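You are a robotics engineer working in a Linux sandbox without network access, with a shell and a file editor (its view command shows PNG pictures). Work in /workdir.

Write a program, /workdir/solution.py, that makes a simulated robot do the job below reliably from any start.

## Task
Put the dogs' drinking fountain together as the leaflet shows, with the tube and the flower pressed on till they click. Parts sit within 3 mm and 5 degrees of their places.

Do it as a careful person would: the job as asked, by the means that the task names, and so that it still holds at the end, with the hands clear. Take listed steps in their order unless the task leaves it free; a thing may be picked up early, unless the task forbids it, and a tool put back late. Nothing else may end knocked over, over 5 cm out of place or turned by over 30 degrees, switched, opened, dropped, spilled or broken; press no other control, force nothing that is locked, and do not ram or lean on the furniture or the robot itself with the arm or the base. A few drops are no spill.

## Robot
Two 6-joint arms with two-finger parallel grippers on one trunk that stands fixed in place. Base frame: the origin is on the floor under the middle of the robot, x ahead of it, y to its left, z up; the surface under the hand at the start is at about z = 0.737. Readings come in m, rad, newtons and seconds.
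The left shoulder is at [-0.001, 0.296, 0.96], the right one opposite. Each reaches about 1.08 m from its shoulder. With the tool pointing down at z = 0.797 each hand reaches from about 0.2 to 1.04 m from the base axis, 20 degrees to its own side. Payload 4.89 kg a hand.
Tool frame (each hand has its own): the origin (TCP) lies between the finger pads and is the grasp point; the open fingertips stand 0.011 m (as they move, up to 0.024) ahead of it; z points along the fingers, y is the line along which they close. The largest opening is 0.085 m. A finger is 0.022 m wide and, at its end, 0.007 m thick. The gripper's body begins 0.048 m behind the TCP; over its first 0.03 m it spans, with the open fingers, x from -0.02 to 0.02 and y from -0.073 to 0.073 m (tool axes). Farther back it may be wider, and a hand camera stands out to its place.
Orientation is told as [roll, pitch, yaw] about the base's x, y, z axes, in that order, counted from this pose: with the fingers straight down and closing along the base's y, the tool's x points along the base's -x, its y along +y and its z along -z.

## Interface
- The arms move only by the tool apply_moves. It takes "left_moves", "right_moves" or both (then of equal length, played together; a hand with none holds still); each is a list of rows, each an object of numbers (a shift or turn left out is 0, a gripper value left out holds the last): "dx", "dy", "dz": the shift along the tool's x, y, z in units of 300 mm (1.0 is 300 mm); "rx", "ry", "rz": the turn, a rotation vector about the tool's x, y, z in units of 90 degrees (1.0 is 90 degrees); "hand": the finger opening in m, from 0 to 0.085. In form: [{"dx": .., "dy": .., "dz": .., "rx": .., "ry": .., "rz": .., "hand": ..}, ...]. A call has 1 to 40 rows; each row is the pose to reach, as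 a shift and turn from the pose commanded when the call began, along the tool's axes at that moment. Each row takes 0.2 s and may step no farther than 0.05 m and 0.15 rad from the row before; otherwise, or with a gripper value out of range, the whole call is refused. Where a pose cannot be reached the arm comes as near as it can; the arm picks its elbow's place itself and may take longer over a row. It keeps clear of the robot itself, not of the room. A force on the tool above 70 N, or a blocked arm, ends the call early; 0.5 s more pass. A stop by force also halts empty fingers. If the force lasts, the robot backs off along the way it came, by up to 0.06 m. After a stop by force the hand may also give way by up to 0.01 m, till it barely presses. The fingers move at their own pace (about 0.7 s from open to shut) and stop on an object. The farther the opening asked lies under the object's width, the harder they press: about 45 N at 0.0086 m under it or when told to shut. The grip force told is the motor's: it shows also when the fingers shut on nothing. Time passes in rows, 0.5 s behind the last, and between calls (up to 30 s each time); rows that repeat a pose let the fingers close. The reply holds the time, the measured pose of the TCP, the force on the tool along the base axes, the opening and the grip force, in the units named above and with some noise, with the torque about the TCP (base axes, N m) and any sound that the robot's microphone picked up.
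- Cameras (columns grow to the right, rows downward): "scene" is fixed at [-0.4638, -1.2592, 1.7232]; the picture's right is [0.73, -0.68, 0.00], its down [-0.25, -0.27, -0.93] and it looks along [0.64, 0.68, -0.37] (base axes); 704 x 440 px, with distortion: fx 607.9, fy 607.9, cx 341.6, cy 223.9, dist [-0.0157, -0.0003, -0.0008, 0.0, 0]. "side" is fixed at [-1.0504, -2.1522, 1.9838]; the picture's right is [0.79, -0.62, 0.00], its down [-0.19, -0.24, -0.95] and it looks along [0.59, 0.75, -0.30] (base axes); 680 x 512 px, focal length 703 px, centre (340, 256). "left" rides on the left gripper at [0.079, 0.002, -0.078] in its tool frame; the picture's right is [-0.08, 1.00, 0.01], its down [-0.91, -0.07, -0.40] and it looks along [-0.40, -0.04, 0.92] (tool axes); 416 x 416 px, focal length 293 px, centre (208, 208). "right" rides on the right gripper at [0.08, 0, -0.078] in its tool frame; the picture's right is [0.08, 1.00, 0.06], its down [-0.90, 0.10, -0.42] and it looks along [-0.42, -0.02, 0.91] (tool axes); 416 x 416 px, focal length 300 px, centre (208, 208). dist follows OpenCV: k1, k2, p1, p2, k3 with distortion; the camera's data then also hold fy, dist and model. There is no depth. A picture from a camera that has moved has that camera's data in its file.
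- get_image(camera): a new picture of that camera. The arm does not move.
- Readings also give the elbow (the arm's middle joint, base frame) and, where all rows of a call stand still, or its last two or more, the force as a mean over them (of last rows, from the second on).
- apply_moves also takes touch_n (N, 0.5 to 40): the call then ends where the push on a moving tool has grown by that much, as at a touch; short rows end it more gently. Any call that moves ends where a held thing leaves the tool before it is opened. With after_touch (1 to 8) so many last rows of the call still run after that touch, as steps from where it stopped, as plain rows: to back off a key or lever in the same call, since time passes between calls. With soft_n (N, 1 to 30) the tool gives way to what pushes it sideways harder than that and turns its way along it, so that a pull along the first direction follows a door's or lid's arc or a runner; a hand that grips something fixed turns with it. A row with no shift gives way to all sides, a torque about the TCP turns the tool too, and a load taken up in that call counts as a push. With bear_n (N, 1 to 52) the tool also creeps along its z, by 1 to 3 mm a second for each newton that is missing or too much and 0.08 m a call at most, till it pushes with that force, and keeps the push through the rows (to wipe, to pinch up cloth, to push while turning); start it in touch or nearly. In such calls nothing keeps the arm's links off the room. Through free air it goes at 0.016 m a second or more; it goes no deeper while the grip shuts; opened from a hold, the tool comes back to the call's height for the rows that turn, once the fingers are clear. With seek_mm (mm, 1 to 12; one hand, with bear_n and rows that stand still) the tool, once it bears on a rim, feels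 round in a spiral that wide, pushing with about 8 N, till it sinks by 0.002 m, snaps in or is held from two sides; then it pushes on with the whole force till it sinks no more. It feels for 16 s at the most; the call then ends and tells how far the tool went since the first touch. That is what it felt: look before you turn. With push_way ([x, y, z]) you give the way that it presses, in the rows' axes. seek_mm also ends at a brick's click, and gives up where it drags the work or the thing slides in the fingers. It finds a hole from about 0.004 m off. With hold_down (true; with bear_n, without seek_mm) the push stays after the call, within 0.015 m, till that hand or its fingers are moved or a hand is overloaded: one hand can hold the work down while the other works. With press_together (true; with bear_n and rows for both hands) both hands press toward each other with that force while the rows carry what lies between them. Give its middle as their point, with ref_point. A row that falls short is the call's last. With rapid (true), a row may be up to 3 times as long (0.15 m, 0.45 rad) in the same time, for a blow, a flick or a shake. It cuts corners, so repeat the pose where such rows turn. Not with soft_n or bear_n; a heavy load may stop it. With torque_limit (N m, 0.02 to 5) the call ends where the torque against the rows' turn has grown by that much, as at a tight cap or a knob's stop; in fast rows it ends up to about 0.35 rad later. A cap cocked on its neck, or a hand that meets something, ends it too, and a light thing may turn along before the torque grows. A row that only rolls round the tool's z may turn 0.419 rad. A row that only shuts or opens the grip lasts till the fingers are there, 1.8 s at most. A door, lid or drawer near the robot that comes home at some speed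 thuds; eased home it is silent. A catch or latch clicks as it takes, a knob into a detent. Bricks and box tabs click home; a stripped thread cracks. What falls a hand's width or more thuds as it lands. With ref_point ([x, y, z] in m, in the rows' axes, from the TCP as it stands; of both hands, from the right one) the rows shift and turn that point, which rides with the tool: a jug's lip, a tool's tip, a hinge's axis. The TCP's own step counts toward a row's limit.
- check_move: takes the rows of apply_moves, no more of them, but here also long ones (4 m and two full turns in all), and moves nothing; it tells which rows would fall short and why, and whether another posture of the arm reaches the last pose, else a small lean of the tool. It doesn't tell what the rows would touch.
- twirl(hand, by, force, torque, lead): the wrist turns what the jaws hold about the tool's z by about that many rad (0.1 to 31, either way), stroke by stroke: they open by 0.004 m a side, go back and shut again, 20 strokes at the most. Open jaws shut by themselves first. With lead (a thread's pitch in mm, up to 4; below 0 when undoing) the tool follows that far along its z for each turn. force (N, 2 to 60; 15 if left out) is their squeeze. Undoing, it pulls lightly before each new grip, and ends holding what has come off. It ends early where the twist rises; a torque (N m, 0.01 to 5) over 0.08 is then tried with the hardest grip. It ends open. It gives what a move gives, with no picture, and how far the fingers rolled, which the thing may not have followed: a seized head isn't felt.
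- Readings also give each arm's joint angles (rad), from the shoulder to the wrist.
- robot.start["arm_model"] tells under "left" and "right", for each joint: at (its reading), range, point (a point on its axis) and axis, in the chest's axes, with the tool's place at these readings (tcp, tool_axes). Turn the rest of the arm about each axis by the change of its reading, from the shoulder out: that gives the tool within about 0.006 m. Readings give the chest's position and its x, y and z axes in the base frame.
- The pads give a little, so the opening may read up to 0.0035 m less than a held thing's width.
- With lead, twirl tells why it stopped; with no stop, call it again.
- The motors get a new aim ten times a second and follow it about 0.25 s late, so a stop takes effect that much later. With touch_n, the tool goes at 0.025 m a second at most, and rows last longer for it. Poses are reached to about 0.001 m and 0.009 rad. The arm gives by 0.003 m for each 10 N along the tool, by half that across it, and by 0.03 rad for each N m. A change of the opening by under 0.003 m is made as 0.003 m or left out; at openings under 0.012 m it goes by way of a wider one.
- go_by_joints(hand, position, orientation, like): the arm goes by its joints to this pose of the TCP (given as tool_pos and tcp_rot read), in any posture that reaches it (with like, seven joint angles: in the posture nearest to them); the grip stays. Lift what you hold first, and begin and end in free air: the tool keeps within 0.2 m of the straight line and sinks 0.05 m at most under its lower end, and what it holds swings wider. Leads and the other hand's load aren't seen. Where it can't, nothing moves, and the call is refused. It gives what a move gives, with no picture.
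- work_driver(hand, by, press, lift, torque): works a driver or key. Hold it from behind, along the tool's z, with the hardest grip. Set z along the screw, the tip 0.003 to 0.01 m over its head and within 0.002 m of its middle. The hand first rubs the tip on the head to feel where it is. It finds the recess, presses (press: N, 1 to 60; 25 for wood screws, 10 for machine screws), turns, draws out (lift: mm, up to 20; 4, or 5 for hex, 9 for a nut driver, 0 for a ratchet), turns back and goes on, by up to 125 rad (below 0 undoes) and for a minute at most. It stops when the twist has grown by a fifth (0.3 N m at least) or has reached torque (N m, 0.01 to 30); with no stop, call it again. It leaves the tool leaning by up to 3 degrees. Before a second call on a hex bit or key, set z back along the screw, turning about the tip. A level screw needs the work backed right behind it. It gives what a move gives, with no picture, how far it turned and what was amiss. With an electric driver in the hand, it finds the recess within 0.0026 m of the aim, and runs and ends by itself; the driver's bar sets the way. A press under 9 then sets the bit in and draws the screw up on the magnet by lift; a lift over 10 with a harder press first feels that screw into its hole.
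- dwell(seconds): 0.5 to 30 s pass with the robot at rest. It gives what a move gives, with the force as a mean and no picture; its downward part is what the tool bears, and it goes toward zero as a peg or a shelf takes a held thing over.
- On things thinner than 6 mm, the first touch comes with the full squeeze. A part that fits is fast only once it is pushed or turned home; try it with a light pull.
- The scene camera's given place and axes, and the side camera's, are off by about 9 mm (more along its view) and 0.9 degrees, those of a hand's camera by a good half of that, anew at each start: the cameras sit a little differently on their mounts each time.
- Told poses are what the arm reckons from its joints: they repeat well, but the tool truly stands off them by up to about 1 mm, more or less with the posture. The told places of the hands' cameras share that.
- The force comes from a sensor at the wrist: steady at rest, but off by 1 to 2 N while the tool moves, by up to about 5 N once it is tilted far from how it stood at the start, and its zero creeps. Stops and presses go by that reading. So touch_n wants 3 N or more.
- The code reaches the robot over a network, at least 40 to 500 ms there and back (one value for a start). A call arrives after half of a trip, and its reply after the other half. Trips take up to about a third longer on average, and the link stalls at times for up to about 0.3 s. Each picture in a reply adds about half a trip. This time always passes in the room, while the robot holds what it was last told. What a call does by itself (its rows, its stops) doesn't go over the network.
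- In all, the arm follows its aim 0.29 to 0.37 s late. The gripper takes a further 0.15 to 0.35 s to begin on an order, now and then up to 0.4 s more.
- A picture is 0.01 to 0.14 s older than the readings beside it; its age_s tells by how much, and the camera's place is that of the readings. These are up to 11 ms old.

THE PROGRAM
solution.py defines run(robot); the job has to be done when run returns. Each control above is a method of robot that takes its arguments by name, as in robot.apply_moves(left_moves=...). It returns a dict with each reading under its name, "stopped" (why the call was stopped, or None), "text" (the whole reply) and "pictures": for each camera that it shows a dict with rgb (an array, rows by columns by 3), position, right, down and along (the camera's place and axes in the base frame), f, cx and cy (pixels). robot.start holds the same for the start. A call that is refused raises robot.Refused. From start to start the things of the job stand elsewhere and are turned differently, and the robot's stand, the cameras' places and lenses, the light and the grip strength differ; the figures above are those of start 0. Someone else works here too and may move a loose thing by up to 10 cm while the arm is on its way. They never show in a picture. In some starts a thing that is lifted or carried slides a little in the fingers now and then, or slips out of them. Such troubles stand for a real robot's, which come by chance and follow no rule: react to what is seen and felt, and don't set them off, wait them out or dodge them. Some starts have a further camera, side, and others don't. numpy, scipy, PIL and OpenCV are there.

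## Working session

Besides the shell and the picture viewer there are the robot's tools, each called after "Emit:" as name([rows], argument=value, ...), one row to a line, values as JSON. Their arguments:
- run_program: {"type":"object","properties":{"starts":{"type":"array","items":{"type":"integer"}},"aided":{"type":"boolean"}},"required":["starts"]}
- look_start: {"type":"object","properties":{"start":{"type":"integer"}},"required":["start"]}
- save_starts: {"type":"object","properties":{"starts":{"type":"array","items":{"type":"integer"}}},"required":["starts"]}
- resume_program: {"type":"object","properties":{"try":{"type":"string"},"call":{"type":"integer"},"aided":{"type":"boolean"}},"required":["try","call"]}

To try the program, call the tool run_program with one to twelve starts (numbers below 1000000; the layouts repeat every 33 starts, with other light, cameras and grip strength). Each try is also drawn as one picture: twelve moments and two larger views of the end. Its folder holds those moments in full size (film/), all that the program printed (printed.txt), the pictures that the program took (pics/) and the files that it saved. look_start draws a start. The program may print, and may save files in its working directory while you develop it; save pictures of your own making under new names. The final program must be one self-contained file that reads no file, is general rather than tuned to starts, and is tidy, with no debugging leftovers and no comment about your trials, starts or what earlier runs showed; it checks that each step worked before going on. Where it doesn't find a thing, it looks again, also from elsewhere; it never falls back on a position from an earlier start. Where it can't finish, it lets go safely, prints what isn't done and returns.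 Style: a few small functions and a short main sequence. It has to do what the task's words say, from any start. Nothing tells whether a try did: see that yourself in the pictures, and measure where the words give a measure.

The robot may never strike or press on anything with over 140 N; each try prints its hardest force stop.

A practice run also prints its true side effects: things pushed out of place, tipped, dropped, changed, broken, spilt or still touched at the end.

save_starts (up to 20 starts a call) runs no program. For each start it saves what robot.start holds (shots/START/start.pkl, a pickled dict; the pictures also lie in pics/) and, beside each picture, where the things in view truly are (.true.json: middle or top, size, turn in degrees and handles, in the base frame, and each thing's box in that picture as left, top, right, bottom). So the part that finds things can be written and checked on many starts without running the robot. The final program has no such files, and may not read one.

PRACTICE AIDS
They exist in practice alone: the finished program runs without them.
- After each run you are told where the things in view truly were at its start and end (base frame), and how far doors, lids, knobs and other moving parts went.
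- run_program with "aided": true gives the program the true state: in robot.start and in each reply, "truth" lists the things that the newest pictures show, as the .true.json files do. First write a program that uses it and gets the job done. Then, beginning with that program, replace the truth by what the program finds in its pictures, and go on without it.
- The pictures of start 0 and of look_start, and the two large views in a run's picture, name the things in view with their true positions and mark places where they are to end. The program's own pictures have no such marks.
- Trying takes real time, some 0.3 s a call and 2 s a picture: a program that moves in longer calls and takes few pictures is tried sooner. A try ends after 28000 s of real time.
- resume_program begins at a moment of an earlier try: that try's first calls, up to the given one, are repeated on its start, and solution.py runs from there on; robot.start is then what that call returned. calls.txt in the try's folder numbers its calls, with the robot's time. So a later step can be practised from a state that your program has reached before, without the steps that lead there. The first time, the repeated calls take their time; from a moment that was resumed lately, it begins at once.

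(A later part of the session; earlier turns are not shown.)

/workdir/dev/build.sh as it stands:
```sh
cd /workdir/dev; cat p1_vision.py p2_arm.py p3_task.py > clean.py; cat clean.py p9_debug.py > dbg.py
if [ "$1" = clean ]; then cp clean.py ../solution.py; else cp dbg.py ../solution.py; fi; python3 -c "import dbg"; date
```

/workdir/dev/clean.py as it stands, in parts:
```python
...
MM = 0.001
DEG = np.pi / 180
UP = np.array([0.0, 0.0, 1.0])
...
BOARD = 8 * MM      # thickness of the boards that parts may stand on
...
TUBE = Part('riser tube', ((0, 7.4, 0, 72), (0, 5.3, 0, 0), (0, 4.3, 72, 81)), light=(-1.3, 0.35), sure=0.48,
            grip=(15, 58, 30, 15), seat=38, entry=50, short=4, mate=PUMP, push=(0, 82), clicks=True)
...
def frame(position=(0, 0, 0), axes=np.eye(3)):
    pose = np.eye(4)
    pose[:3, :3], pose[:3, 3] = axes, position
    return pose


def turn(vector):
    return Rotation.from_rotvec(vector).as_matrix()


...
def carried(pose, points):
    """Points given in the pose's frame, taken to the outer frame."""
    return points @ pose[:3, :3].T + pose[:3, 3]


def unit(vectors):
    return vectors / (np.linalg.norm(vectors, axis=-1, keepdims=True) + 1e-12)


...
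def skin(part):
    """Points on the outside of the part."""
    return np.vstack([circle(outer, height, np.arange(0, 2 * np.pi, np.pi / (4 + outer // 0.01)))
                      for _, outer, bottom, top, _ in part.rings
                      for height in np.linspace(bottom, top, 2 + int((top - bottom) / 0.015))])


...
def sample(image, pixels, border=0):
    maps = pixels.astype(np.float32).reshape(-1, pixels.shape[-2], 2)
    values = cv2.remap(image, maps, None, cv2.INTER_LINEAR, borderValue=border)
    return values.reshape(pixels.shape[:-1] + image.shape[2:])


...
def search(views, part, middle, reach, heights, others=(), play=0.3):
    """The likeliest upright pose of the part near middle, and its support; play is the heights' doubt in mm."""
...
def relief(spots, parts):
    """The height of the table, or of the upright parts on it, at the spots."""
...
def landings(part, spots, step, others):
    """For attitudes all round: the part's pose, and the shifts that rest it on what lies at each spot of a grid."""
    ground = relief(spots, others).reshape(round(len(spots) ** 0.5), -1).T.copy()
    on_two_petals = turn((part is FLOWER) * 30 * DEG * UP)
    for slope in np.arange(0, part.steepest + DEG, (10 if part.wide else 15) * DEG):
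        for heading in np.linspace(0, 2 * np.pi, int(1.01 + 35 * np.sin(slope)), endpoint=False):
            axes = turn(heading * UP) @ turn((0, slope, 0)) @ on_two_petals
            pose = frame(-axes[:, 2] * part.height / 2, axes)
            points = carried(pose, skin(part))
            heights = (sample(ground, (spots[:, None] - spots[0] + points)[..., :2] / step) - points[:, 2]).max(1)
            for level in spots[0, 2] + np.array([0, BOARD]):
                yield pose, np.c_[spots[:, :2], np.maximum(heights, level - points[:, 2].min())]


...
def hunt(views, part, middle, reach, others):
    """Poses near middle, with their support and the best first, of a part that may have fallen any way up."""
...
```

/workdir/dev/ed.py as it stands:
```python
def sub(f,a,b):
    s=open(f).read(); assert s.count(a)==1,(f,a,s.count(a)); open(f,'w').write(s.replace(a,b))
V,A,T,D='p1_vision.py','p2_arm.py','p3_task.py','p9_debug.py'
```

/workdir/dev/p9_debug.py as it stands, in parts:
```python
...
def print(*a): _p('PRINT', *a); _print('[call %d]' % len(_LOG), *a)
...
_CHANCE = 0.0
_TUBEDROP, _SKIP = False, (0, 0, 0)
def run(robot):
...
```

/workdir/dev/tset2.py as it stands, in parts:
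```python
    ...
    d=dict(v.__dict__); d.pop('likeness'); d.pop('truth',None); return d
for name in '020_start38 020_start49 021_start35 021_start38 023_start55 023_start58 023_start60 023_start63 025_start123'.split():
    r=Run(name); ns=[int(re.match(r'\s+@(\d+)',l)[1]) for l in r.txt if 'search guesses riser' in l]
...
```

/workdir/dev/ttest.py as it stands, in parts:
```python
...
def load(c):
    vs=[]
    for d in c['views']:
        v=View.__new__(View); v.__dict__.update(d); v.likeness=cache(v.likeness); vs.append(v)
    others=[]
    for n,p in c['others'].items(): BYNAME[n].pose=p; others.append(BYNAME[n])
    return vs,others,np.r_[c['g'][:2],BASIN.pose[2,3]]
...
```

```bash
cd /workdir/dev; grep -n "riser" ../runs/039_start183/log.txt | cut -c1-170 | head -50; sed -i 's/^_TUBEDROP, _SKIP = False/_TUBEDROP, _SKIP = True/' p9_debug.py; sh build.sh
```

```text
40:   @29 search survey riser tube 0.19 [798.   29.6 755.2] tilt 0.0 err [ 47.  308.6  23.2] ttilt 81
50:   @34 search survey riser tube 0.28 [1027.  -430.5  755.2] tilt 0.0 err [ 276.  -151.5   23.2] ttilt 81
59:   @38 search survey riser tube 0.24 [ 725.3 -190.2  755.2] tilt 0.0 err [-25.7  88.8  23.2] ttilt 81
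69:   @43 search survey riser tube 0.31 [456.6 220.6 755.2] tilt 0.0 err [-294.4  499.6   23.2] ttilt 81
120:   @90 search guesses riser tube 0.29 [ 648.5 -220.9  747.2] tilt 0.0 err [-102.5   58.1   15.2] ttilt 81
121:   @90 hunt guesses riser tube 0.51 [ 880.4 -215.2  746.9] tilt 77.2 err [130.6  23.9 -17. ] ttilt 81
127:   @98 search relocate riser tube 0.02 [ 857.7 -232.1  747.3] tilt 0.0 err [106.7  46.9  15.3] ttilt 81
128:   @98 match on_seat riser tube 0.00 [760.1 -70.3 785.2] tilt 0.0 err [  9.1 208.7  53.2] ttilt 81
129:   @98 hunt relocate riser tube 0.34 [ 875.7 -217.4  761.1] tilt 117.0 err [133.   26.1 -30.5] ttilt 81
136:   @107 search relocate riser tube 0.04 [ 660.7 -209.2  755.2] tilt 0.0 err [-90.3  69.8  23.2] ttilt 81
137:   @107 match on_seat riser tube -0.25 [761.1 -68.3 785.2] tilt 0.0 err [ 10.1 210.7  53.2] ttilt 81
138:   @107 hunt relocate riser tube 0.40 [ 644.7 -191.9  757.3] tilt 90.6 err [-65.4  84.9 -16.1] ttilt 81
145:   @116 search relocate riser tube 0.17 [ 839.7 -208.5  755.2] tilt 0.0 err [88.7 70.5 23.2] ttilt 81
146:   @116 match on_seat riser tube 0.00 [760.1 -70.3 785.2] tilt 0.0 err [  9.1 208.7  53.2] ttilt 81
147:   @116 hunt relocate riser tube 0.36 [ 878.9 -191.9  781. ] tilt 116.8 err [ 92.2  79.1 -10.5] ttilt 81
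154:   @125 search relocate riser tube 0.03 [ 851.8 -221.4  747.2] tilt 0.0 err [100.8  57.6  15.2] ttilt 81
155:   @125 match on_seat riser tube 0.00 [760.1 -70.3 785.2] tilt 0.0 err [  9.1 208.7  53.2] ttilt 81
156:   @125 hunt relocate riser tube 0.41 [ 881.7 -283.6  760.9] tilt 106.3 err [132.7  34.7 -23.6] ttilt 81
162:   @133 search relocate riser tube 0.18 [809.2  21.2 747.2] tilt 0.0 err [ 58.2 300.2  15.2] ttilt 81
163:   @133 match on_seat riser tube -0.11 [760.1 -68.2 785.2] tilt 0.1 err [  9.2 210.9  53.2] ttilt 81
164:   @133 hunt relocate riser tube 0.34 [856.   13.9 796. ] tilt 125.2 err [ 72.9 302.5  -0.7] ttilt 81
171:   @142 search relocate riser tube 0.06 [ 753.7 -246.1  755.3] tilt 0.0 err [ 2.7 32.9 23.3] ttilt 81
172:   @142 match on_seat riser tube -0.25 [762.1 -70.3 785.2] tilt 0.0 err [ 11.1 208.7  53.2] ttilt 81
173:   @142 hunt relocate riser tube 0.29 [ 729.6 -217.8  791.6] tilt 114.1 err [14.9 70.2  1.8] ttilt 81
181:   @152 search relocate riser tube 0.02 [888.9   7.3 747.2] tilt 0.0 err [137.9 286.3  15.2] ttilt 81
182:   @152 match on_seat riser tube -0.02 [762.1 -70.3 785.2] tilt 0.0 err [ 11.1 208.7  53.2] ttilt 81
183:   @152 hunt relocate riser tube 0.25 [881.4  28.7 793.2] tilt 119.4 err [152.6 335.6   0.1] ttilt 81
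188:   @159 search guesses riser tube 0.17 [795.1 139.7 755.2] tilt 0.0 err [ 44.1 418.7  23.2] ttilt 81
189:   @159 hunt guesses riser tube 0.36 [704.8 185.  766.3] tilt 106.6 err [-63.6 428.8 -18.4] ttilt 81
195:   @167 search relocate riser tube 0.06 [663.8 146.3 747.2] tilt 0.0 err [-87.2 425.3  15.2] ttilt 81
196:   @167 match on_seat riser tube 0.00 [760.1 -70.3 785.2] tilt 0.0 err [  9.1 208.7  53.2] ttilt 81
197:   @167 hunt relocate riser tube 0.28 [671.7 124.2 760.4] tilt 88.7 err [-59.4 439.1 -11.7] ttilt 81
204:   @176 search relocate riser tube 0.09 [682.6 105.5 755.2] tilt 0.0 err [-68.4 384.5  23.2] ttilt 81
205:   @176 match on_seat riser tube -0.07 [762.1 -70.3 785.2] tilt 0.0 err [ 11.1 208.7  53.2] ttilt 81
206:   @176 hunt relocate riser tube 0.32 [654.1 119.7 757.2] tilt 90.4 err [-61.3 378.4 -16.1] ttilt 81
212:   @184 search guesses riser tube 0.26 [ 941.1 -413.8  755.2] tilt 0.0 err [ 190.1 -134.8   23.2] ttilt 81
213:   @184 hunt guesses riser tube 0.41 [ 882.  -212.7  750.5] tilt 90.2 err [134.9  25.5 -22.6] ttilt 81
219:   @192 search relocate riser tube 0.12 [ 959.7 -351.4  755.2] tilt 0.0 err [208.7 -72.4  23.2] ttilt 81
220:   @192 match on_seat riser tube 0.00 [760.1 -70.3 785.2] tilt 0.0 err [  9.1 208.7  53.2] ttilt 81
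221:   @192 hunt relocate riser tube 0.30 [ 953.5 -339.3  773.9] tilt 101.9 err [ 201.4 -100.4   -7.6] ttilt 81
228:   @201 search relocate riser tube 0.09 [ 651.3 -377.1  755.2] tilt 0.0 err [-99.7 -98.1  23.2] ttilt 81
229:   @201 match on_seat riser tube 0.00 [760.1 -70.3 785.2] tilt 0.0 err [  9.1 208.7  53.2] ttilt 81
230:   @201 hunt relocate riser tube 0.34 [ 630.7 -431.7  755.1] tilt 88.0 err [ -79.4 -154.1  -16.5] ttilt 81
237:   @210 search relocate riser tube 0.07 [ 993.8 -305.5  747.2] tilt 0.0 err [242.8 -26.5  15.2] ttilt 81
238:   @210 match on_seat riser tube 0.00 [760.1 -70.3 785.2] tilt 0.0 err [  9.1 208.7  53.2] ttilt 81
239:   @210 hunt relocate riser tube 0.29 [ 981.3 -363.2  754.1] tilt 90.4 err [230.3 -43.2 -19.2] ttilt 81
246:   @219 search relocate riser tube 0.02 [ 847.5 -399.8  755.2] tilt 0.0 err [  96.5 -120.8   23.2] ttilt 81
247:   @219 match on_seat riser tube 0.00 [760.1 -70.3 785.2] tilt 0.0 err [  9.1 208.7  53.2] ttilt 81
248:   @219 hunt relocate riser tube 0.33 [ 806.1 -441.1  745.7] tilt 76.4 err [  95.  -162.1  -17.7] ttilt 81
253:   @226 search guesses riser tube 0.19 [ 753.  -188.4  747.2] tilt 0.0 err [ 2.  90.6 15.2] ttilt 81
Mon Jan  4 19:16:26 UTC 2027
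```

View /workdir/runs/039_start183/film.png

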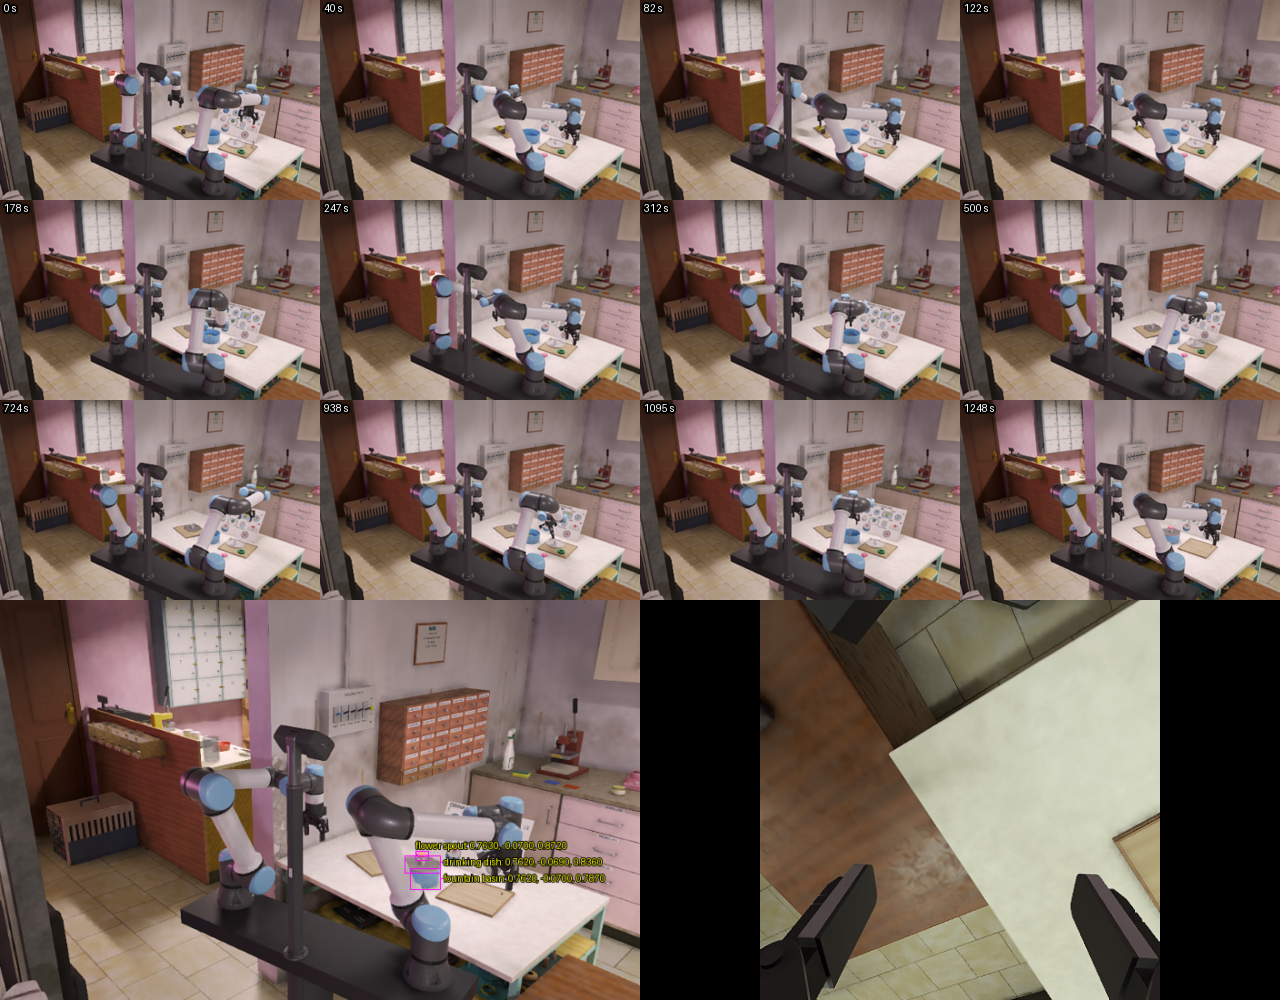

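```bash
cd /workdir/dev; grep -n "riser\|PRINT" ../runs/039_start183/log.txt | grep -v "on_seat\|search rel" | cut -c1-170 | tail -n +24; sed -i "s/025_start123'.split/025_start123 039_start183'.split/" tset2.py; python tset2.py | tail -3
```

```text
253:   @226 search guesses riser tube 0.19 [ 753.  -188.4  747.2] tilt 0.0 err [ 2.  90.6 15.2] ttilt 81
254:   @226 hunt guesses riser tube 0.39 [ 786.  -293.7  760.8] tilt 75.4 err [-2.6 -2.1 -1.9] ttilt 81
262:   @234 hunt relocate riser tube 0.52 [ 790.2 -288.8  765.5] tilt 80.6 err [-0.2 -0.4 -0.8] ttilt 81
263:   @234 choose_route bring riser tube relay cost 229 right lean -60 gap 23 goal tilt 0
266:   @237 match sight riser tube 0.44 [ 790.2 -288.7  765.6] tilt 80.5 err [-0.1 -0.3 -0.7] ttilt 81
267:   @237 match sight riser tube 0.43 [ 790.3 -288.7  765.6] tilt 80.4 err [-0.  -0.3 -0.6] ttilt 81
269:   @239 match sight riser tube 0.44 [ 789.4 -288.7  765.7] tilt 80.4 err [-0.9 -0.3 -0.4] ttilt 81
270:   @239 match sight riser tube 0.47 [ 789.5 -288.7  765.8] tilt 80.2 err [-0.8 -0.2 -0.2] ttilt 81
272:   @241 match sight riser tube 0.50 [ 789.5 -288.6  765.8] tilt 80.2 err [-0.7 -0.2 -0.2] ttilt 81
273:   @241 match sight riser tube 0.51 [ 788.8 -288.5  766. ] tilt 80.0 err [-1.5 -0.1  0.2] ttilt 81
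276:   @244 match pick riser tube 0.47 [ 788.  -288.1  766.6] tilt 80.0 err [-2.2  0.2  0.8] ttilt 81
279:   @247 match check_grip riser tube 0.64 [575.7 -68.9 854.3] tilt 0.5 err [-0.3 -0.3  0.3] ttilt 1
280:   @247 match check_grip riser tube 0.63 [575.7 -68.8 856.3] tilt 0.1 err [-0.3  0.2  2.3] ttilt 1
286:   @251 choose_route bring riser tube direct cost 18 right lean 0 gap 33 goal tilt 0
288:   @253 match sight riser tube 0.60 [575.5 -68.8 747.2] tilt 0.0 err [-0.5 -0.8  0.2] ttilt 0
289:   @253 match sight riser tube 0.60 [575.5 -68.8 747.2] tilt 0.0 err [-0.5 -0.8  0.2] ttilt 0
291:   @255 match sight riser tube 0.56 [575.8 -68.5 747.2] tilt 0.0 err [-0.2 -0.5  0.2] ttilt 0
292:   @255 match sight riser tube 0.62 [575.7 -68.7 747.2] tilt 0.0 err [-0.3 -0.7  0.2] ttilt 0
294:   @257 match sight riser tube 0.63 [575.7 -68.4 747.2] tilt 0.0 err [-0.3 -0.4  0.2] ttilt 0
295:   @257 match sight riser tube 0.67 [575.7 -68.4 747.2] tilt 0.0 err [-0.3 -0.4  0.2] ttilt 0
298:   @260 match pick riser tube 0.44 [575.5 -69.  747.2] tilt 0.0 err [-0.5  0.   0.2] ttilt 1
301:   @263 match check_grip riser tube 0.57 [761.9 -69.4 856. ] tilt 0.4 err [ 0.2 -0.5 -1. ] ttilt 0
302:   @263 match check_grip riser tube 0.55 [761.2 -69.6 856.9] tilt 0.3 err [-0.7 -0.6 -0.1] ttilt 0
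308:   @266 match check_grip riser tube 0.55 [762.3 -70.  816.3] tilt 0.5 err [-0.3 -0.  -0.7] ttilt 0
309:   @266 match check_grip riser tube 0.53 [761.7 -70.2 817.2] tilt 0.2 err [-1.1 -0.1  0.2] ttilt 0
320:   @273 match seated riser tube 0.63 [761.  -69.5 789.2] tilt 0.5 err [-2.2  0.3  4.2] ttilt 0
326:   @275 refine sight_seat riser tube [761.8 -69.6 785.2] tilt 0.0 err [-1.2  0.4  0.2] ttilt 0
340:PRINT Trouble: stopped in row 6 (right hand): the held thing left the tool; the commanded pose is now the measured one
358:   @303 refine sight_seat riser tube [761.9 -69.9 785.2] tilt 0.0 err [-1.1  0.1  0.2] ttilt 0
421:   @344 refine sight_seat riser tube [762.1 -69.4 785.2] tilt 0.0 err [-0.9  0.6  0.2] ttilt 0
481:PRINT The fountain is complete.
18
327 0.35446094818859974 [0.32]
519 0.2948646785661529 [0.29]
```

```bash
cd /workdir/dev; cat > ttest3.py <<'EOF'
"""rank of the true place among the coarse proposals of the distant hunt"""
from ttest import *
import copy
cases=pickle.load(open('tset2.pkl','rb'))
def crisp(v,s=2.0,k=.7):
    dx, dy = (0.7 * cv2.Scharr(np.sqrt(v.image + 3), -1, i, 1 - i) for i in (1, 0))
    m=np.sqrt((dx*dx+dy*dy).sum(2)); r=np.maximum(0,m-cv2.GaussianBlur(m,(0,0),s))
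    r=cv2.dilate(r,cv2.getStructuringElement(cv2.MORPH_CROSS,(3,3)))
    w=copy.copy(v); w.edges=v.edges*(r*r/(r*r+(k*v.noise)**2))[...,None]
    return w
def land(part, spots, step, others, shrink, ds):
    ground = relief(spots, others).reshape(round(len(spots) ** 0.5), -1).T.copy()
    for slope in np.arange(0, part.steepest + DEG, ds * DEG):
        for heading in np.linspace(0, 2 * np.pi, int(1.01 + 35 * np.sin(slope)), endpoint=False):
            axes = turn(heading * UP) @ turn((0, slope, 0))
            pose = frame(-axes[:, 2] * part.height / 2, axes)
            points = carried(pose, skin(part)); points[:, :2] -= shrink * unit(points[:, :2])
            heights = (sample(ground, (spots[:, None] - spots[0] + points)[..., :2] / step) - points[:, 2]).max(1)
            for level in spots[0, 2] + np.array([0, BOARD]):
                yield pose, np.c_[spots[:, :2], np.maximum(heights, level - points[:, 2].min())]
def two(a):
    c,shrink,ds=a
    vs,others,under=load(c); clean.landings=lambda *x: land(*x,shrink,ds)
    t=time.time(); F=clean.hunt(vs,TUBE,under,.18,others)
    return f"{c['name']:18s} {shrink} {ds} "+' '.join('%.2f/%-3.0f'%(s,np.linalg.norm(carried(p,.041*UP)-c['centre'])*1000) for p,s in F)+' %.0fs'%(time.time()-t)
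if __name__=='__main__':
  with Pool(2) as P:
    for l in P.imap(two,[(c,*v) for c in cases if re.search('start35|start63|183',c['name']) for v in ((0.,15),(.005,10))]): print(l,flush=True)
EOF
export OMP_NUM_THREADS=1; time python ttest3.py
```

```text
021_start35@105    0.0 15 0.44/100 0.31/278 0.31/278 0.29/178 0.29/220 0.29/44  0.28/38  0.28/217 0.27/236 0.26/263 59s
021_start35@105    0.005 10 0.57/1   0.31/261 0.31/227 0.31/32  0.31/210 0.29/255 0.29/220 0.29/243 0.26/263 0.26/274 82s
021_start35@129    0.0 15 0.44/101 0.40/191 0.39/216 0.32/205 0.32/251 0.31/149 0.30/197 0.27/164 0.26/239 0.26/219 63s
021_start35@129    0.005 10 0.44/101 0.39/216 0.38/148 0.34/144 0.33/152 0.32/20  0.32/251 0.32/205 0.30/185 0.28/244 85s
023_start63@103    0.0 15 0.50/174 0.42/139 0.40/139 0.36/36  0.34/28  0.32/233 0.30/159 0.28/182 0.28/155 0.26/164 63s
023_start63@103    0.005 10 0.50/174 0.49/173 0.46/141 0.37/37  0.34/29  0.32/183 0.29/181 0.26/136 0.26/162 0.25/164 82s
023_start63@139    0.0 15 0.49/182 0.49/137 0.48/180 0.48/136 0.38/32  0.34/30  0.34/228 0.30/180 0.28/160 0.28/221 61s
023_start63@139    0.005 10 0.48/136 0.46/136 0.44/4   0.43/4   0.43/144 0.31/181 0.30/159 0.29/27  0.28/184 0.28/220 80s
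039_start183@184   0.0 15 0.39/138 0.38/8   0.34/211 0.33/159 0.31/159 0.31/198 0.30/252 0.30/9   0.30/181 0.27/230 66s
039_start183@184   0.005 10 0.38/138 0.38/8   0.37/136 0.32/214 0.31/24  0.31/198 0.30/252 0.29/126 0.28/168 0.28/184 95s
039_start183@226   0.0 15 0.36/175 0.36/170 0.35/178 0.33/128 0.32/126 0.32/100 0.31/168 0.31/172 0.29/102 0.29/154 68s
039_start183@226   0.005 10 0.39/168 0.38/116 0.36/170 0.34/24  0.34/163 0.33/180 0.32/125 0.32/102 0.32/100 0.31/162 96s
183@99             0.0 15 0.38/137 0.35/112 0.34/142 0.34/208 0.33/21  0.33/207 0.33/217 0.33/9   0.28/313 0.28/307 63s
183@99             0.005 10 0.40/202 0.40/138 0.34/142 0.33/217 0.32/7   0.32/133 0.31/202 0.29/40  0.29/15  0.29/20  88s
real	9m20.549s
user	17m16.024s
sys	0m1.693s
```

```bash
cd /workdir/dev; python - <<'EOF'
from ed import *
sub(V,"(10 if part.wide else 15) * DEG)","10 * DEG)")
sub(V,'''            points = carried(pose, skin(part))
            heights''','''            points = carried(pose, skin(part))
            points[:, :2] -= (part is TUBE) * 5 * MM * unit(points[:, :2])  # it rolls right up against things
            heights''')
EOF
sh build.sh
```

```text
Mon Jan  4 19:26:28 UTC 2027
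```

Emit:
run_program(starts=[191,192,193,194,195,196,197,198,199,200,201,202], aided=true)

```text
start 191: the program ran to its end; ended at 587 s after 256 calls; force stops 0; side effects: none; picture: runs/040_start191/film.png
truly, at the start (base frame, m): fountain basin middle [0.804, 0.078, 0.782], turned 35.0 degrees; fountain pump middle [0.616, 0.33, 0.772], turned 86.0 degrees; foam sleeve middle [0.662, 0.415, 0.762], turned -104.0 degrees; filter holder middle [0.744, 0.308, 0.764], turned -1.0 degrees; carbon cartridge middle [0.767, -0.243, 0.759], turned -85.0 degrees; drinking dish middle [0.844, -0.142, 0.766], turned -177.0 degrees; riser tube middle [0.925, -0.243, 0.791], turned -172.0 degrees; flower spout middle [0.55, -0.151, 0.756], turned 53.0 degrees; pump parts board middle [0.719, 0.341, 0.748], turned -105.0 degrees; spout parts board middle [0.834, -0.161, 0.751], turned -86.0 degrees
truly, at the end (base frame, m): fountain basin middle [0.804, 0.078, 0.782], turned 35.0 degrees; fountain pump middle [0.803, 0.077, 0.77], turned 71.0 degrees; foam sleeve middle [0.803, 0.077, 0.769], turned -133.0 degrees; filter holder middle [0.803, 0.077, 0.803], turned -15.0 degrees; carbon cartridge middle [0.803, 0.077, 0.802], turned -70.0 degrees; drinking dish middle [0.803, 0.077, 0.831], turned -161.0 degrees; riser tube middle [0.803, 0.077, 0.821], turned -116.0 degrees; flower spout middle [0.803, 0.077, 0.866], turned 30.0 degrees
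[call 43] Trouble: the pump is not where it was
[call 119] Trouble: forced drop
[call 256] The fountain is complete.

start 192: the program ran to its end; ended at 509 s after 241 calls; force stops 0; side effects: none; picture: runs/040_start192/film.png
truly, at the start (base frame, m): fountain basin middle [0.892, -0.213, 0.775], turned -104.0 degrees; fountain pump middle [0.783, 0.041, 0.765], turned -32.0 degrees; foam sleeve middle [0.774, 0.116, 0.755], turned 96.0 degrees; filter holder middle [0.874, -0.423, 0.757], turned 82.0 degrees; carbon cartridge middle [0.641, -0.413, 0.744], turned 91.0 degrees; drinking dish middle [0.91, 0.087, 0.759], turned 41.0 degrees; riser tube middle [0.894, -0.55, 0.784], turned -124.0 degrees; flower spout middle [0.756, -0.402, 0.757], turned 10.0 degrees
truly, at the end (base frame, m): fountain basin middle [0.892, -0.213, 0.775], turned -104.0 degrees; fountain pump middle [0.892, -0.213, 0.763], turned -79.0 degrees; foam sleeve middle [0.892, -0.213, 0.762], turned 67.0 degrees; filter holder middle [0.893, -0.213, 0.796], turned 101.0 degrees; carbon cartridge middle [0.894, -0.213, 0.795], turned 139.0 degrees; drinking dish middle [0.892, -0.213, 0.824], turned 22.0 degrees; riser tube middle [0.892, -0.213, 0.814], turned -81.0 degrees; flower spout middle [0.892, -0.213, 0.859], turned 29.0 degrees
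[call 92] Trouble: forced drop
[call 241] The fountain is complete.

start 193: the simulator could not run this start; take another

start 194: the simulator could not run this start; take another

start 195: the simulator could not run this start; take another

start 196: the simulator could not run this start; take another

start 197: the simulator could not run this start; take another

start 198: the simulator could not run this start; take another

start 199: the program ran to its end; ended at 478 s after 215 calls; force stops 0; side effects: none; picture: runs/040_start199/film.png
truly, at the start (base frame, m): fountain basin middle [0.831, -0.219, 0.783], turned -78.0 degrees; fountain pump middle [0.718, 0.064, 0.773], turned 82.0 degrees; foam sleeve middle [0.772, 0.213, 0.763], turned -172.0 degrees; filter holder middle [0.785, -0.458, 0.765], turned -12.0 degrees; carbon cartridge middle [0.662, -0.506, 0.76], turned 36.0 degrees; drinking dish middle [0.858, 0.115, 0.767], turned -29.0 degrees; riser tube middle [0.806, -0.584, 0.792], turned -124.0 degrees; flower spout middle [0.548, -0.397, 0.757], turned -23.0 degrees; spout parts board middle [0.769, -0.461, 0.752], turned -106.0 degrees; pump parts board middle [0.836, 0.117, 0.749], turned -108.0 degrees
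truly, at the end (base frame, m): fountain basin middle [0.831, -0.219, 0.783], turned -78.0 degrees; fountain pump middle [0.832, -0.219, 0.771], turned 53.0 degrees; foam sleeve middle [0.831, -0.218, 0.77], turned 172.0 degrees; filter holder middle [0.831, -0.219, 0.804], turned 5.0 degrees; carbon cartridge middle [0.832, -0.218, 0.803], turned 52.0 degrees; drinking dish middle [0.832, -0.219, 0.832], turned -59.0 degrees; riser tube middle [0.832, -0.219, 0.822], turned -97.0 degrees; flower spout middle [0.832, -0.219, 0.867], turned -30.0 degrees
[call 93] Trouble: forced drop
[call 215] The fountain is complete.

start 200: the program ran to its end; ended at 438 s after 215 calls; force stops 0; side effects: none; picture: runs/040_start200/film.png
truly, at the start (base frame, m): fountain basin middle [0.802, -0.149, 0.786], turned -97.0 degrees; fountain pump middle [0.696, 0.091, 0.776], turned 72.0 degrees; foam sleeve middle [0.7, 0.203, 0.766], turned -67.0 degrees; filter holder middle [0.809, -0.366, 0.768], turned -89.0 degrees; carbon cartridge middle [0.518, -0.485, 0.756], turned -170.0 degrees; drinking dish middle [0.814, 0.151, 0.77], turned -119.0 degrees; riser tube middle [0.865, -0.476, 0.795], turned -138.0 degrees; flower spout middle [0.642, -0.339, 0.76], turned -103.0 degrees; spout parts board middle [0.798, -0.398, 0.755], turned -97.0 degrees; pump parts board middle [0.785, 0.141, 0.752], turned -92.0 degrees
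truly, at the end (base frame, m): fountain basin middle [0.802, -0.149, 0.786], turned -97.0 degrees; fountain pump middle [0.803, -0.149, 0.774], turned 57.0 degrees; foam sleeve middle [0.803, -0.15, 0.773], turned -97.0 degrees; filter holder middle [0.802, -0.149, 0.807], turned -75.0 degrees; carbon cartridge middle [0.803, -0.149, 0.806], turned -124.0 degrees; drinking dish middle [0.802, -0.149, 0.835], turned -142.0 degrees; riser tube middle [0.803, -0.149, 0.826], turned -117.0 degrees; flower spout middle [0.803, -0.149, 0.871], turned -90.0 degrees
[call 93] Trouble: forced drop
[call 215] The fountain is complete.

start 201: the program ran to its end; ended at 453 s after 227 calls; force stops 0; side effects: none; picture: runs/040_start201/film.png
truly, at the start (base frame, m): fountain basin middle [0.739, 0.114, 0.782], turned 100.0 degrees; fountain pump middle [0.625, 0.313, 0.772], turned 95.0 degrees; foam sleeve middle [0.613, 0.477, 0.762], turned 63.0 degrees; filter holder middle [0.804, -0.093, 0.764], turned -161.0 degrees; carbon cartridge middle [0.76, -0.203, 0.759], turned 171.0 degrees; drinking dish middle [0.72, 0.403, 0.766], turned -38.0 degrees; riser tube middle [0.892, -0.158, 0.791], turned 1.0 degrees; flower spout middle [0.619, -0.231, 0.756], turned -176.0 degrees; pump parts board middle [0.693, 0.403, 0.748], turned -85.0 degrees; spout parts board middle [0.798, -0.122, 0.751], turned -68.0 degrees
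truly, at the end (base frame, m): fountain basin middle [0.739, 0.114, 0.782], turned 100.0 degrees; fountain pump middle [0.739, 0.113, 0.77], turned 80.0 degrees; foam sleeve middle [0.739, 0.113, 0.769], turned 49.0 degrees; filter holder middle [0.739, 0.113, 0.803], turned -144.0 degrees; carbon cartridge middle [0.739, 0.112, 0.802], turned -173.0 degrees; drinking dish middle [0.739, 0.113, 0.831], turned -67.0 degrees; riser tube middle [0.739, 0.113, 0.821], turned 14.0 degrees; flower spout middle [0.739, 0.113, 0.866], turned 150.0 degrees
[call 97] Trouble: forced drop
[call 227] The fountain is complete.

start 202: the program ran to its end; ended at 428 s after 220 calls; force stops 0; side effects: none; picture: runs/040_start202/film.png
truly, at the start (base frame, m): fountain basin middle [0.745, -0.241, 0.774], turned -94.0 degrees; fountain pump middle [0.732, -0.049, 0.764], turned 86.0 degrees; foam sleeve middle [0.72, 0.104, 0.754], turned 65.0 degrees; filter holder middle [0.84, 0.049, 0.756], turned 155.0 degrees; carbon cartridge middle [0.462, -0.504, 0.743], turned 15.0 degrees; drinking dish middle [0.751, -0.475, 0.758], turned 139.0 degrees; riser tube middle [0.812, -0.573, 0.783], turned 60.0 degrees; flower spout middle [0.514, -0.399, 0.748], turned 172.0 degrees; pump parts board middle [0.807, 0.04, 0.74], turned -92.0 degrees; spout parts board middle [0.729, -0.482, 0.743], turned -94.0 degrees
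truly, at the end (base frame, m): fountain basin middle [0.745, -0.241, 0.774], turned -94.0 degrees; fountain pump middle [0.745, -0.241, 0.762], turned 72.0 degrees; foam sleeve middle [0.745, -0.241, 0.761], turned 37.0 degrees; filter holder middle [0.745, -0.242, 0.795], turned 139.0 degrees; carbon cartridge middle [0.745, -0.242, 0.794], turned 46.0 degrees; drinking dish middle [0.745, -0.241, 0.823], turned 157.0 degrees; riser tube middle [0.745, -0.241, 0.813], turned 76.0 degrees; flower spout middle [0.745, -0.241, 0.858], turned -149.0 degrees
[call 98] Trouble: forced drop
[call 220] The fountain is complete.
```

```bash
cd /workdir; ls -la runs | tail -14; ls -la runs/040_start193 2>&1 | head; df -h /workdir /tmp | cat; free -m; du -sh runs
```

```text
drwxr-xr-x   4 agent agent  4096 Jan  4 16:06 038_start190
drwxr-xr-x   4 agent agent  4096 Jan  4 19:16 039_start183
drwxr-xr-x   4 agent agent  4096 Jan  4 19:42 040_start191
drwxr-xr-x   4 agent agent  4096 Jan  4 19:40 040_start192
drwxr-xr-x   4 agent agent  4096 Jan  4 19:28 040_start193
drwxr-xr-x   4 agent agent  4096 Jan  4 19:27 040_start194
drwxr-xr-x   4 agent agent  4096 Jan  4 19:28 040_start195
drwxr-xr-x   4 agent agent  4096 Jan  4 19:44 040_start196
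drwxr-xr-x   4 agent agent  4096 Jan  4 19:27 040_start197
drwxr-xr-x   4 agent agent  4096 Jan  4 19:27 040_start198
drwxr-xr-x   4 agent agent  4096 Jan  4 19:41 040_start199
drwxr-xr-x   4 agent agent  4096 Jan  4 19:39 040_start200
drwxr-xr-x   4 agent agent  4096 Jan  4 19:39 040_start201
drwxr-xr-x   4 agent agent  4096 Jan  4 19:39 040_start202
total 100
drwxr-xr-x   4 agent agent  4096 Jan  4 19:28 .
drwxr-xr-x 216 agent agent 12288 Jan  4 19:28 ..
drwxr-xr-x   2 agent agent 12288 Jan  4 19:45 .link
drwxr-xr-x   2 agent agent  4096 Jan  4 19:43 pics
-rw-r--r--   1 agent agent    32 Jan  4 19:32 printed.txt
-rw-r--r--   1 agent agent 65348 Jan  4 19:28 solution.py
Filesystem      Size  Used Avail Use% Mounted on
/dev/vda        252G   16G   66G  20% /
/dev/vda        252G   16G   66G  20% /
               total        used        free      shared  buff/cache   available
Mem:            3984         380        3334          13         527        3604
Swap:              0           0           0
13G	runs
```

```bash
cd /workdir/runs; for s in 193 194 195 196 197 198; do echo == $s; cat 040_start$s/printed.txt; ls 040_start$s; ls -l --time-style=full-iso 040_start$s/pics | tail -1; done; ps aux --sort=-rss | head -5 | cut -c1-160
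```

```text
== 193
[call 110] Trouble: forced drop
pics
printed.txt
solution.py
-rw-r--r-- 1 agent agent 215878 1970-01-01 00:00:00.000000000 +0000 193_left.png
== 194
[call 64] Trouble: the foam sleeve is not where it was
[call 134] Trouble: forced drop
[call 161] Trouble: the fingers missed the riser tube
pics
printed.txt
solution.py
-rw-r--r-- 1 agent agent 192607 1970-01-01 00:00:00.000000000 +0000 212_right.png
== 195
[call 95] Trouble: forced drop
pics
printed.txt
solution.py
-rw-r--r-- 1 agent agent 249192 1970-01-01 00:00:00.000000000 +0000 181_right.png
== 196
[call 92] Trouble: forced drop
[call 224] The fountain is complete.
log.pkl
log.txt
pics
printed.txt
solution.py
-rw-r--r-- 1 agent agent 278306 1970-01-01 00:00:00.000000000 +0000 259_right.png
== 197
[call 91] Trouble: forced drop
pics
printed.txt
solution.py
-rw-r--r-- 1 agent agent 232969 1970-01-01 00:00:00.000000000 +0000 260_right.png
== 198
[call 88] Trouble: the fingers missed the foam sleeve
[call 141] Trouble: forced drop
pics
printed.txt
solution.py
-rw-r--r-- 1 agent agent 222576 1970-01-01 00:00:00.000000000 +0000 308_right.png
USER       PID %CPU %MEM    VSZ   RSS TTY      STAT START   TIME COMMAND
root         1  0.3  0.3  66484 14160 ?        S<Ll 00:09   4:11 /process_api --firecracker-init --addr 0.0.0.0:2024 --max-ws-buffer-size 32768 --block-local-co
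agent      449  0.0  0.1   6220  5192 ?        Ss   00:09   0:00 bash /dev/fd/3
agent    13812  0.0  0.1   7112  4220 ?        R    19:45   0:00 ps aux --sort=-rss
```

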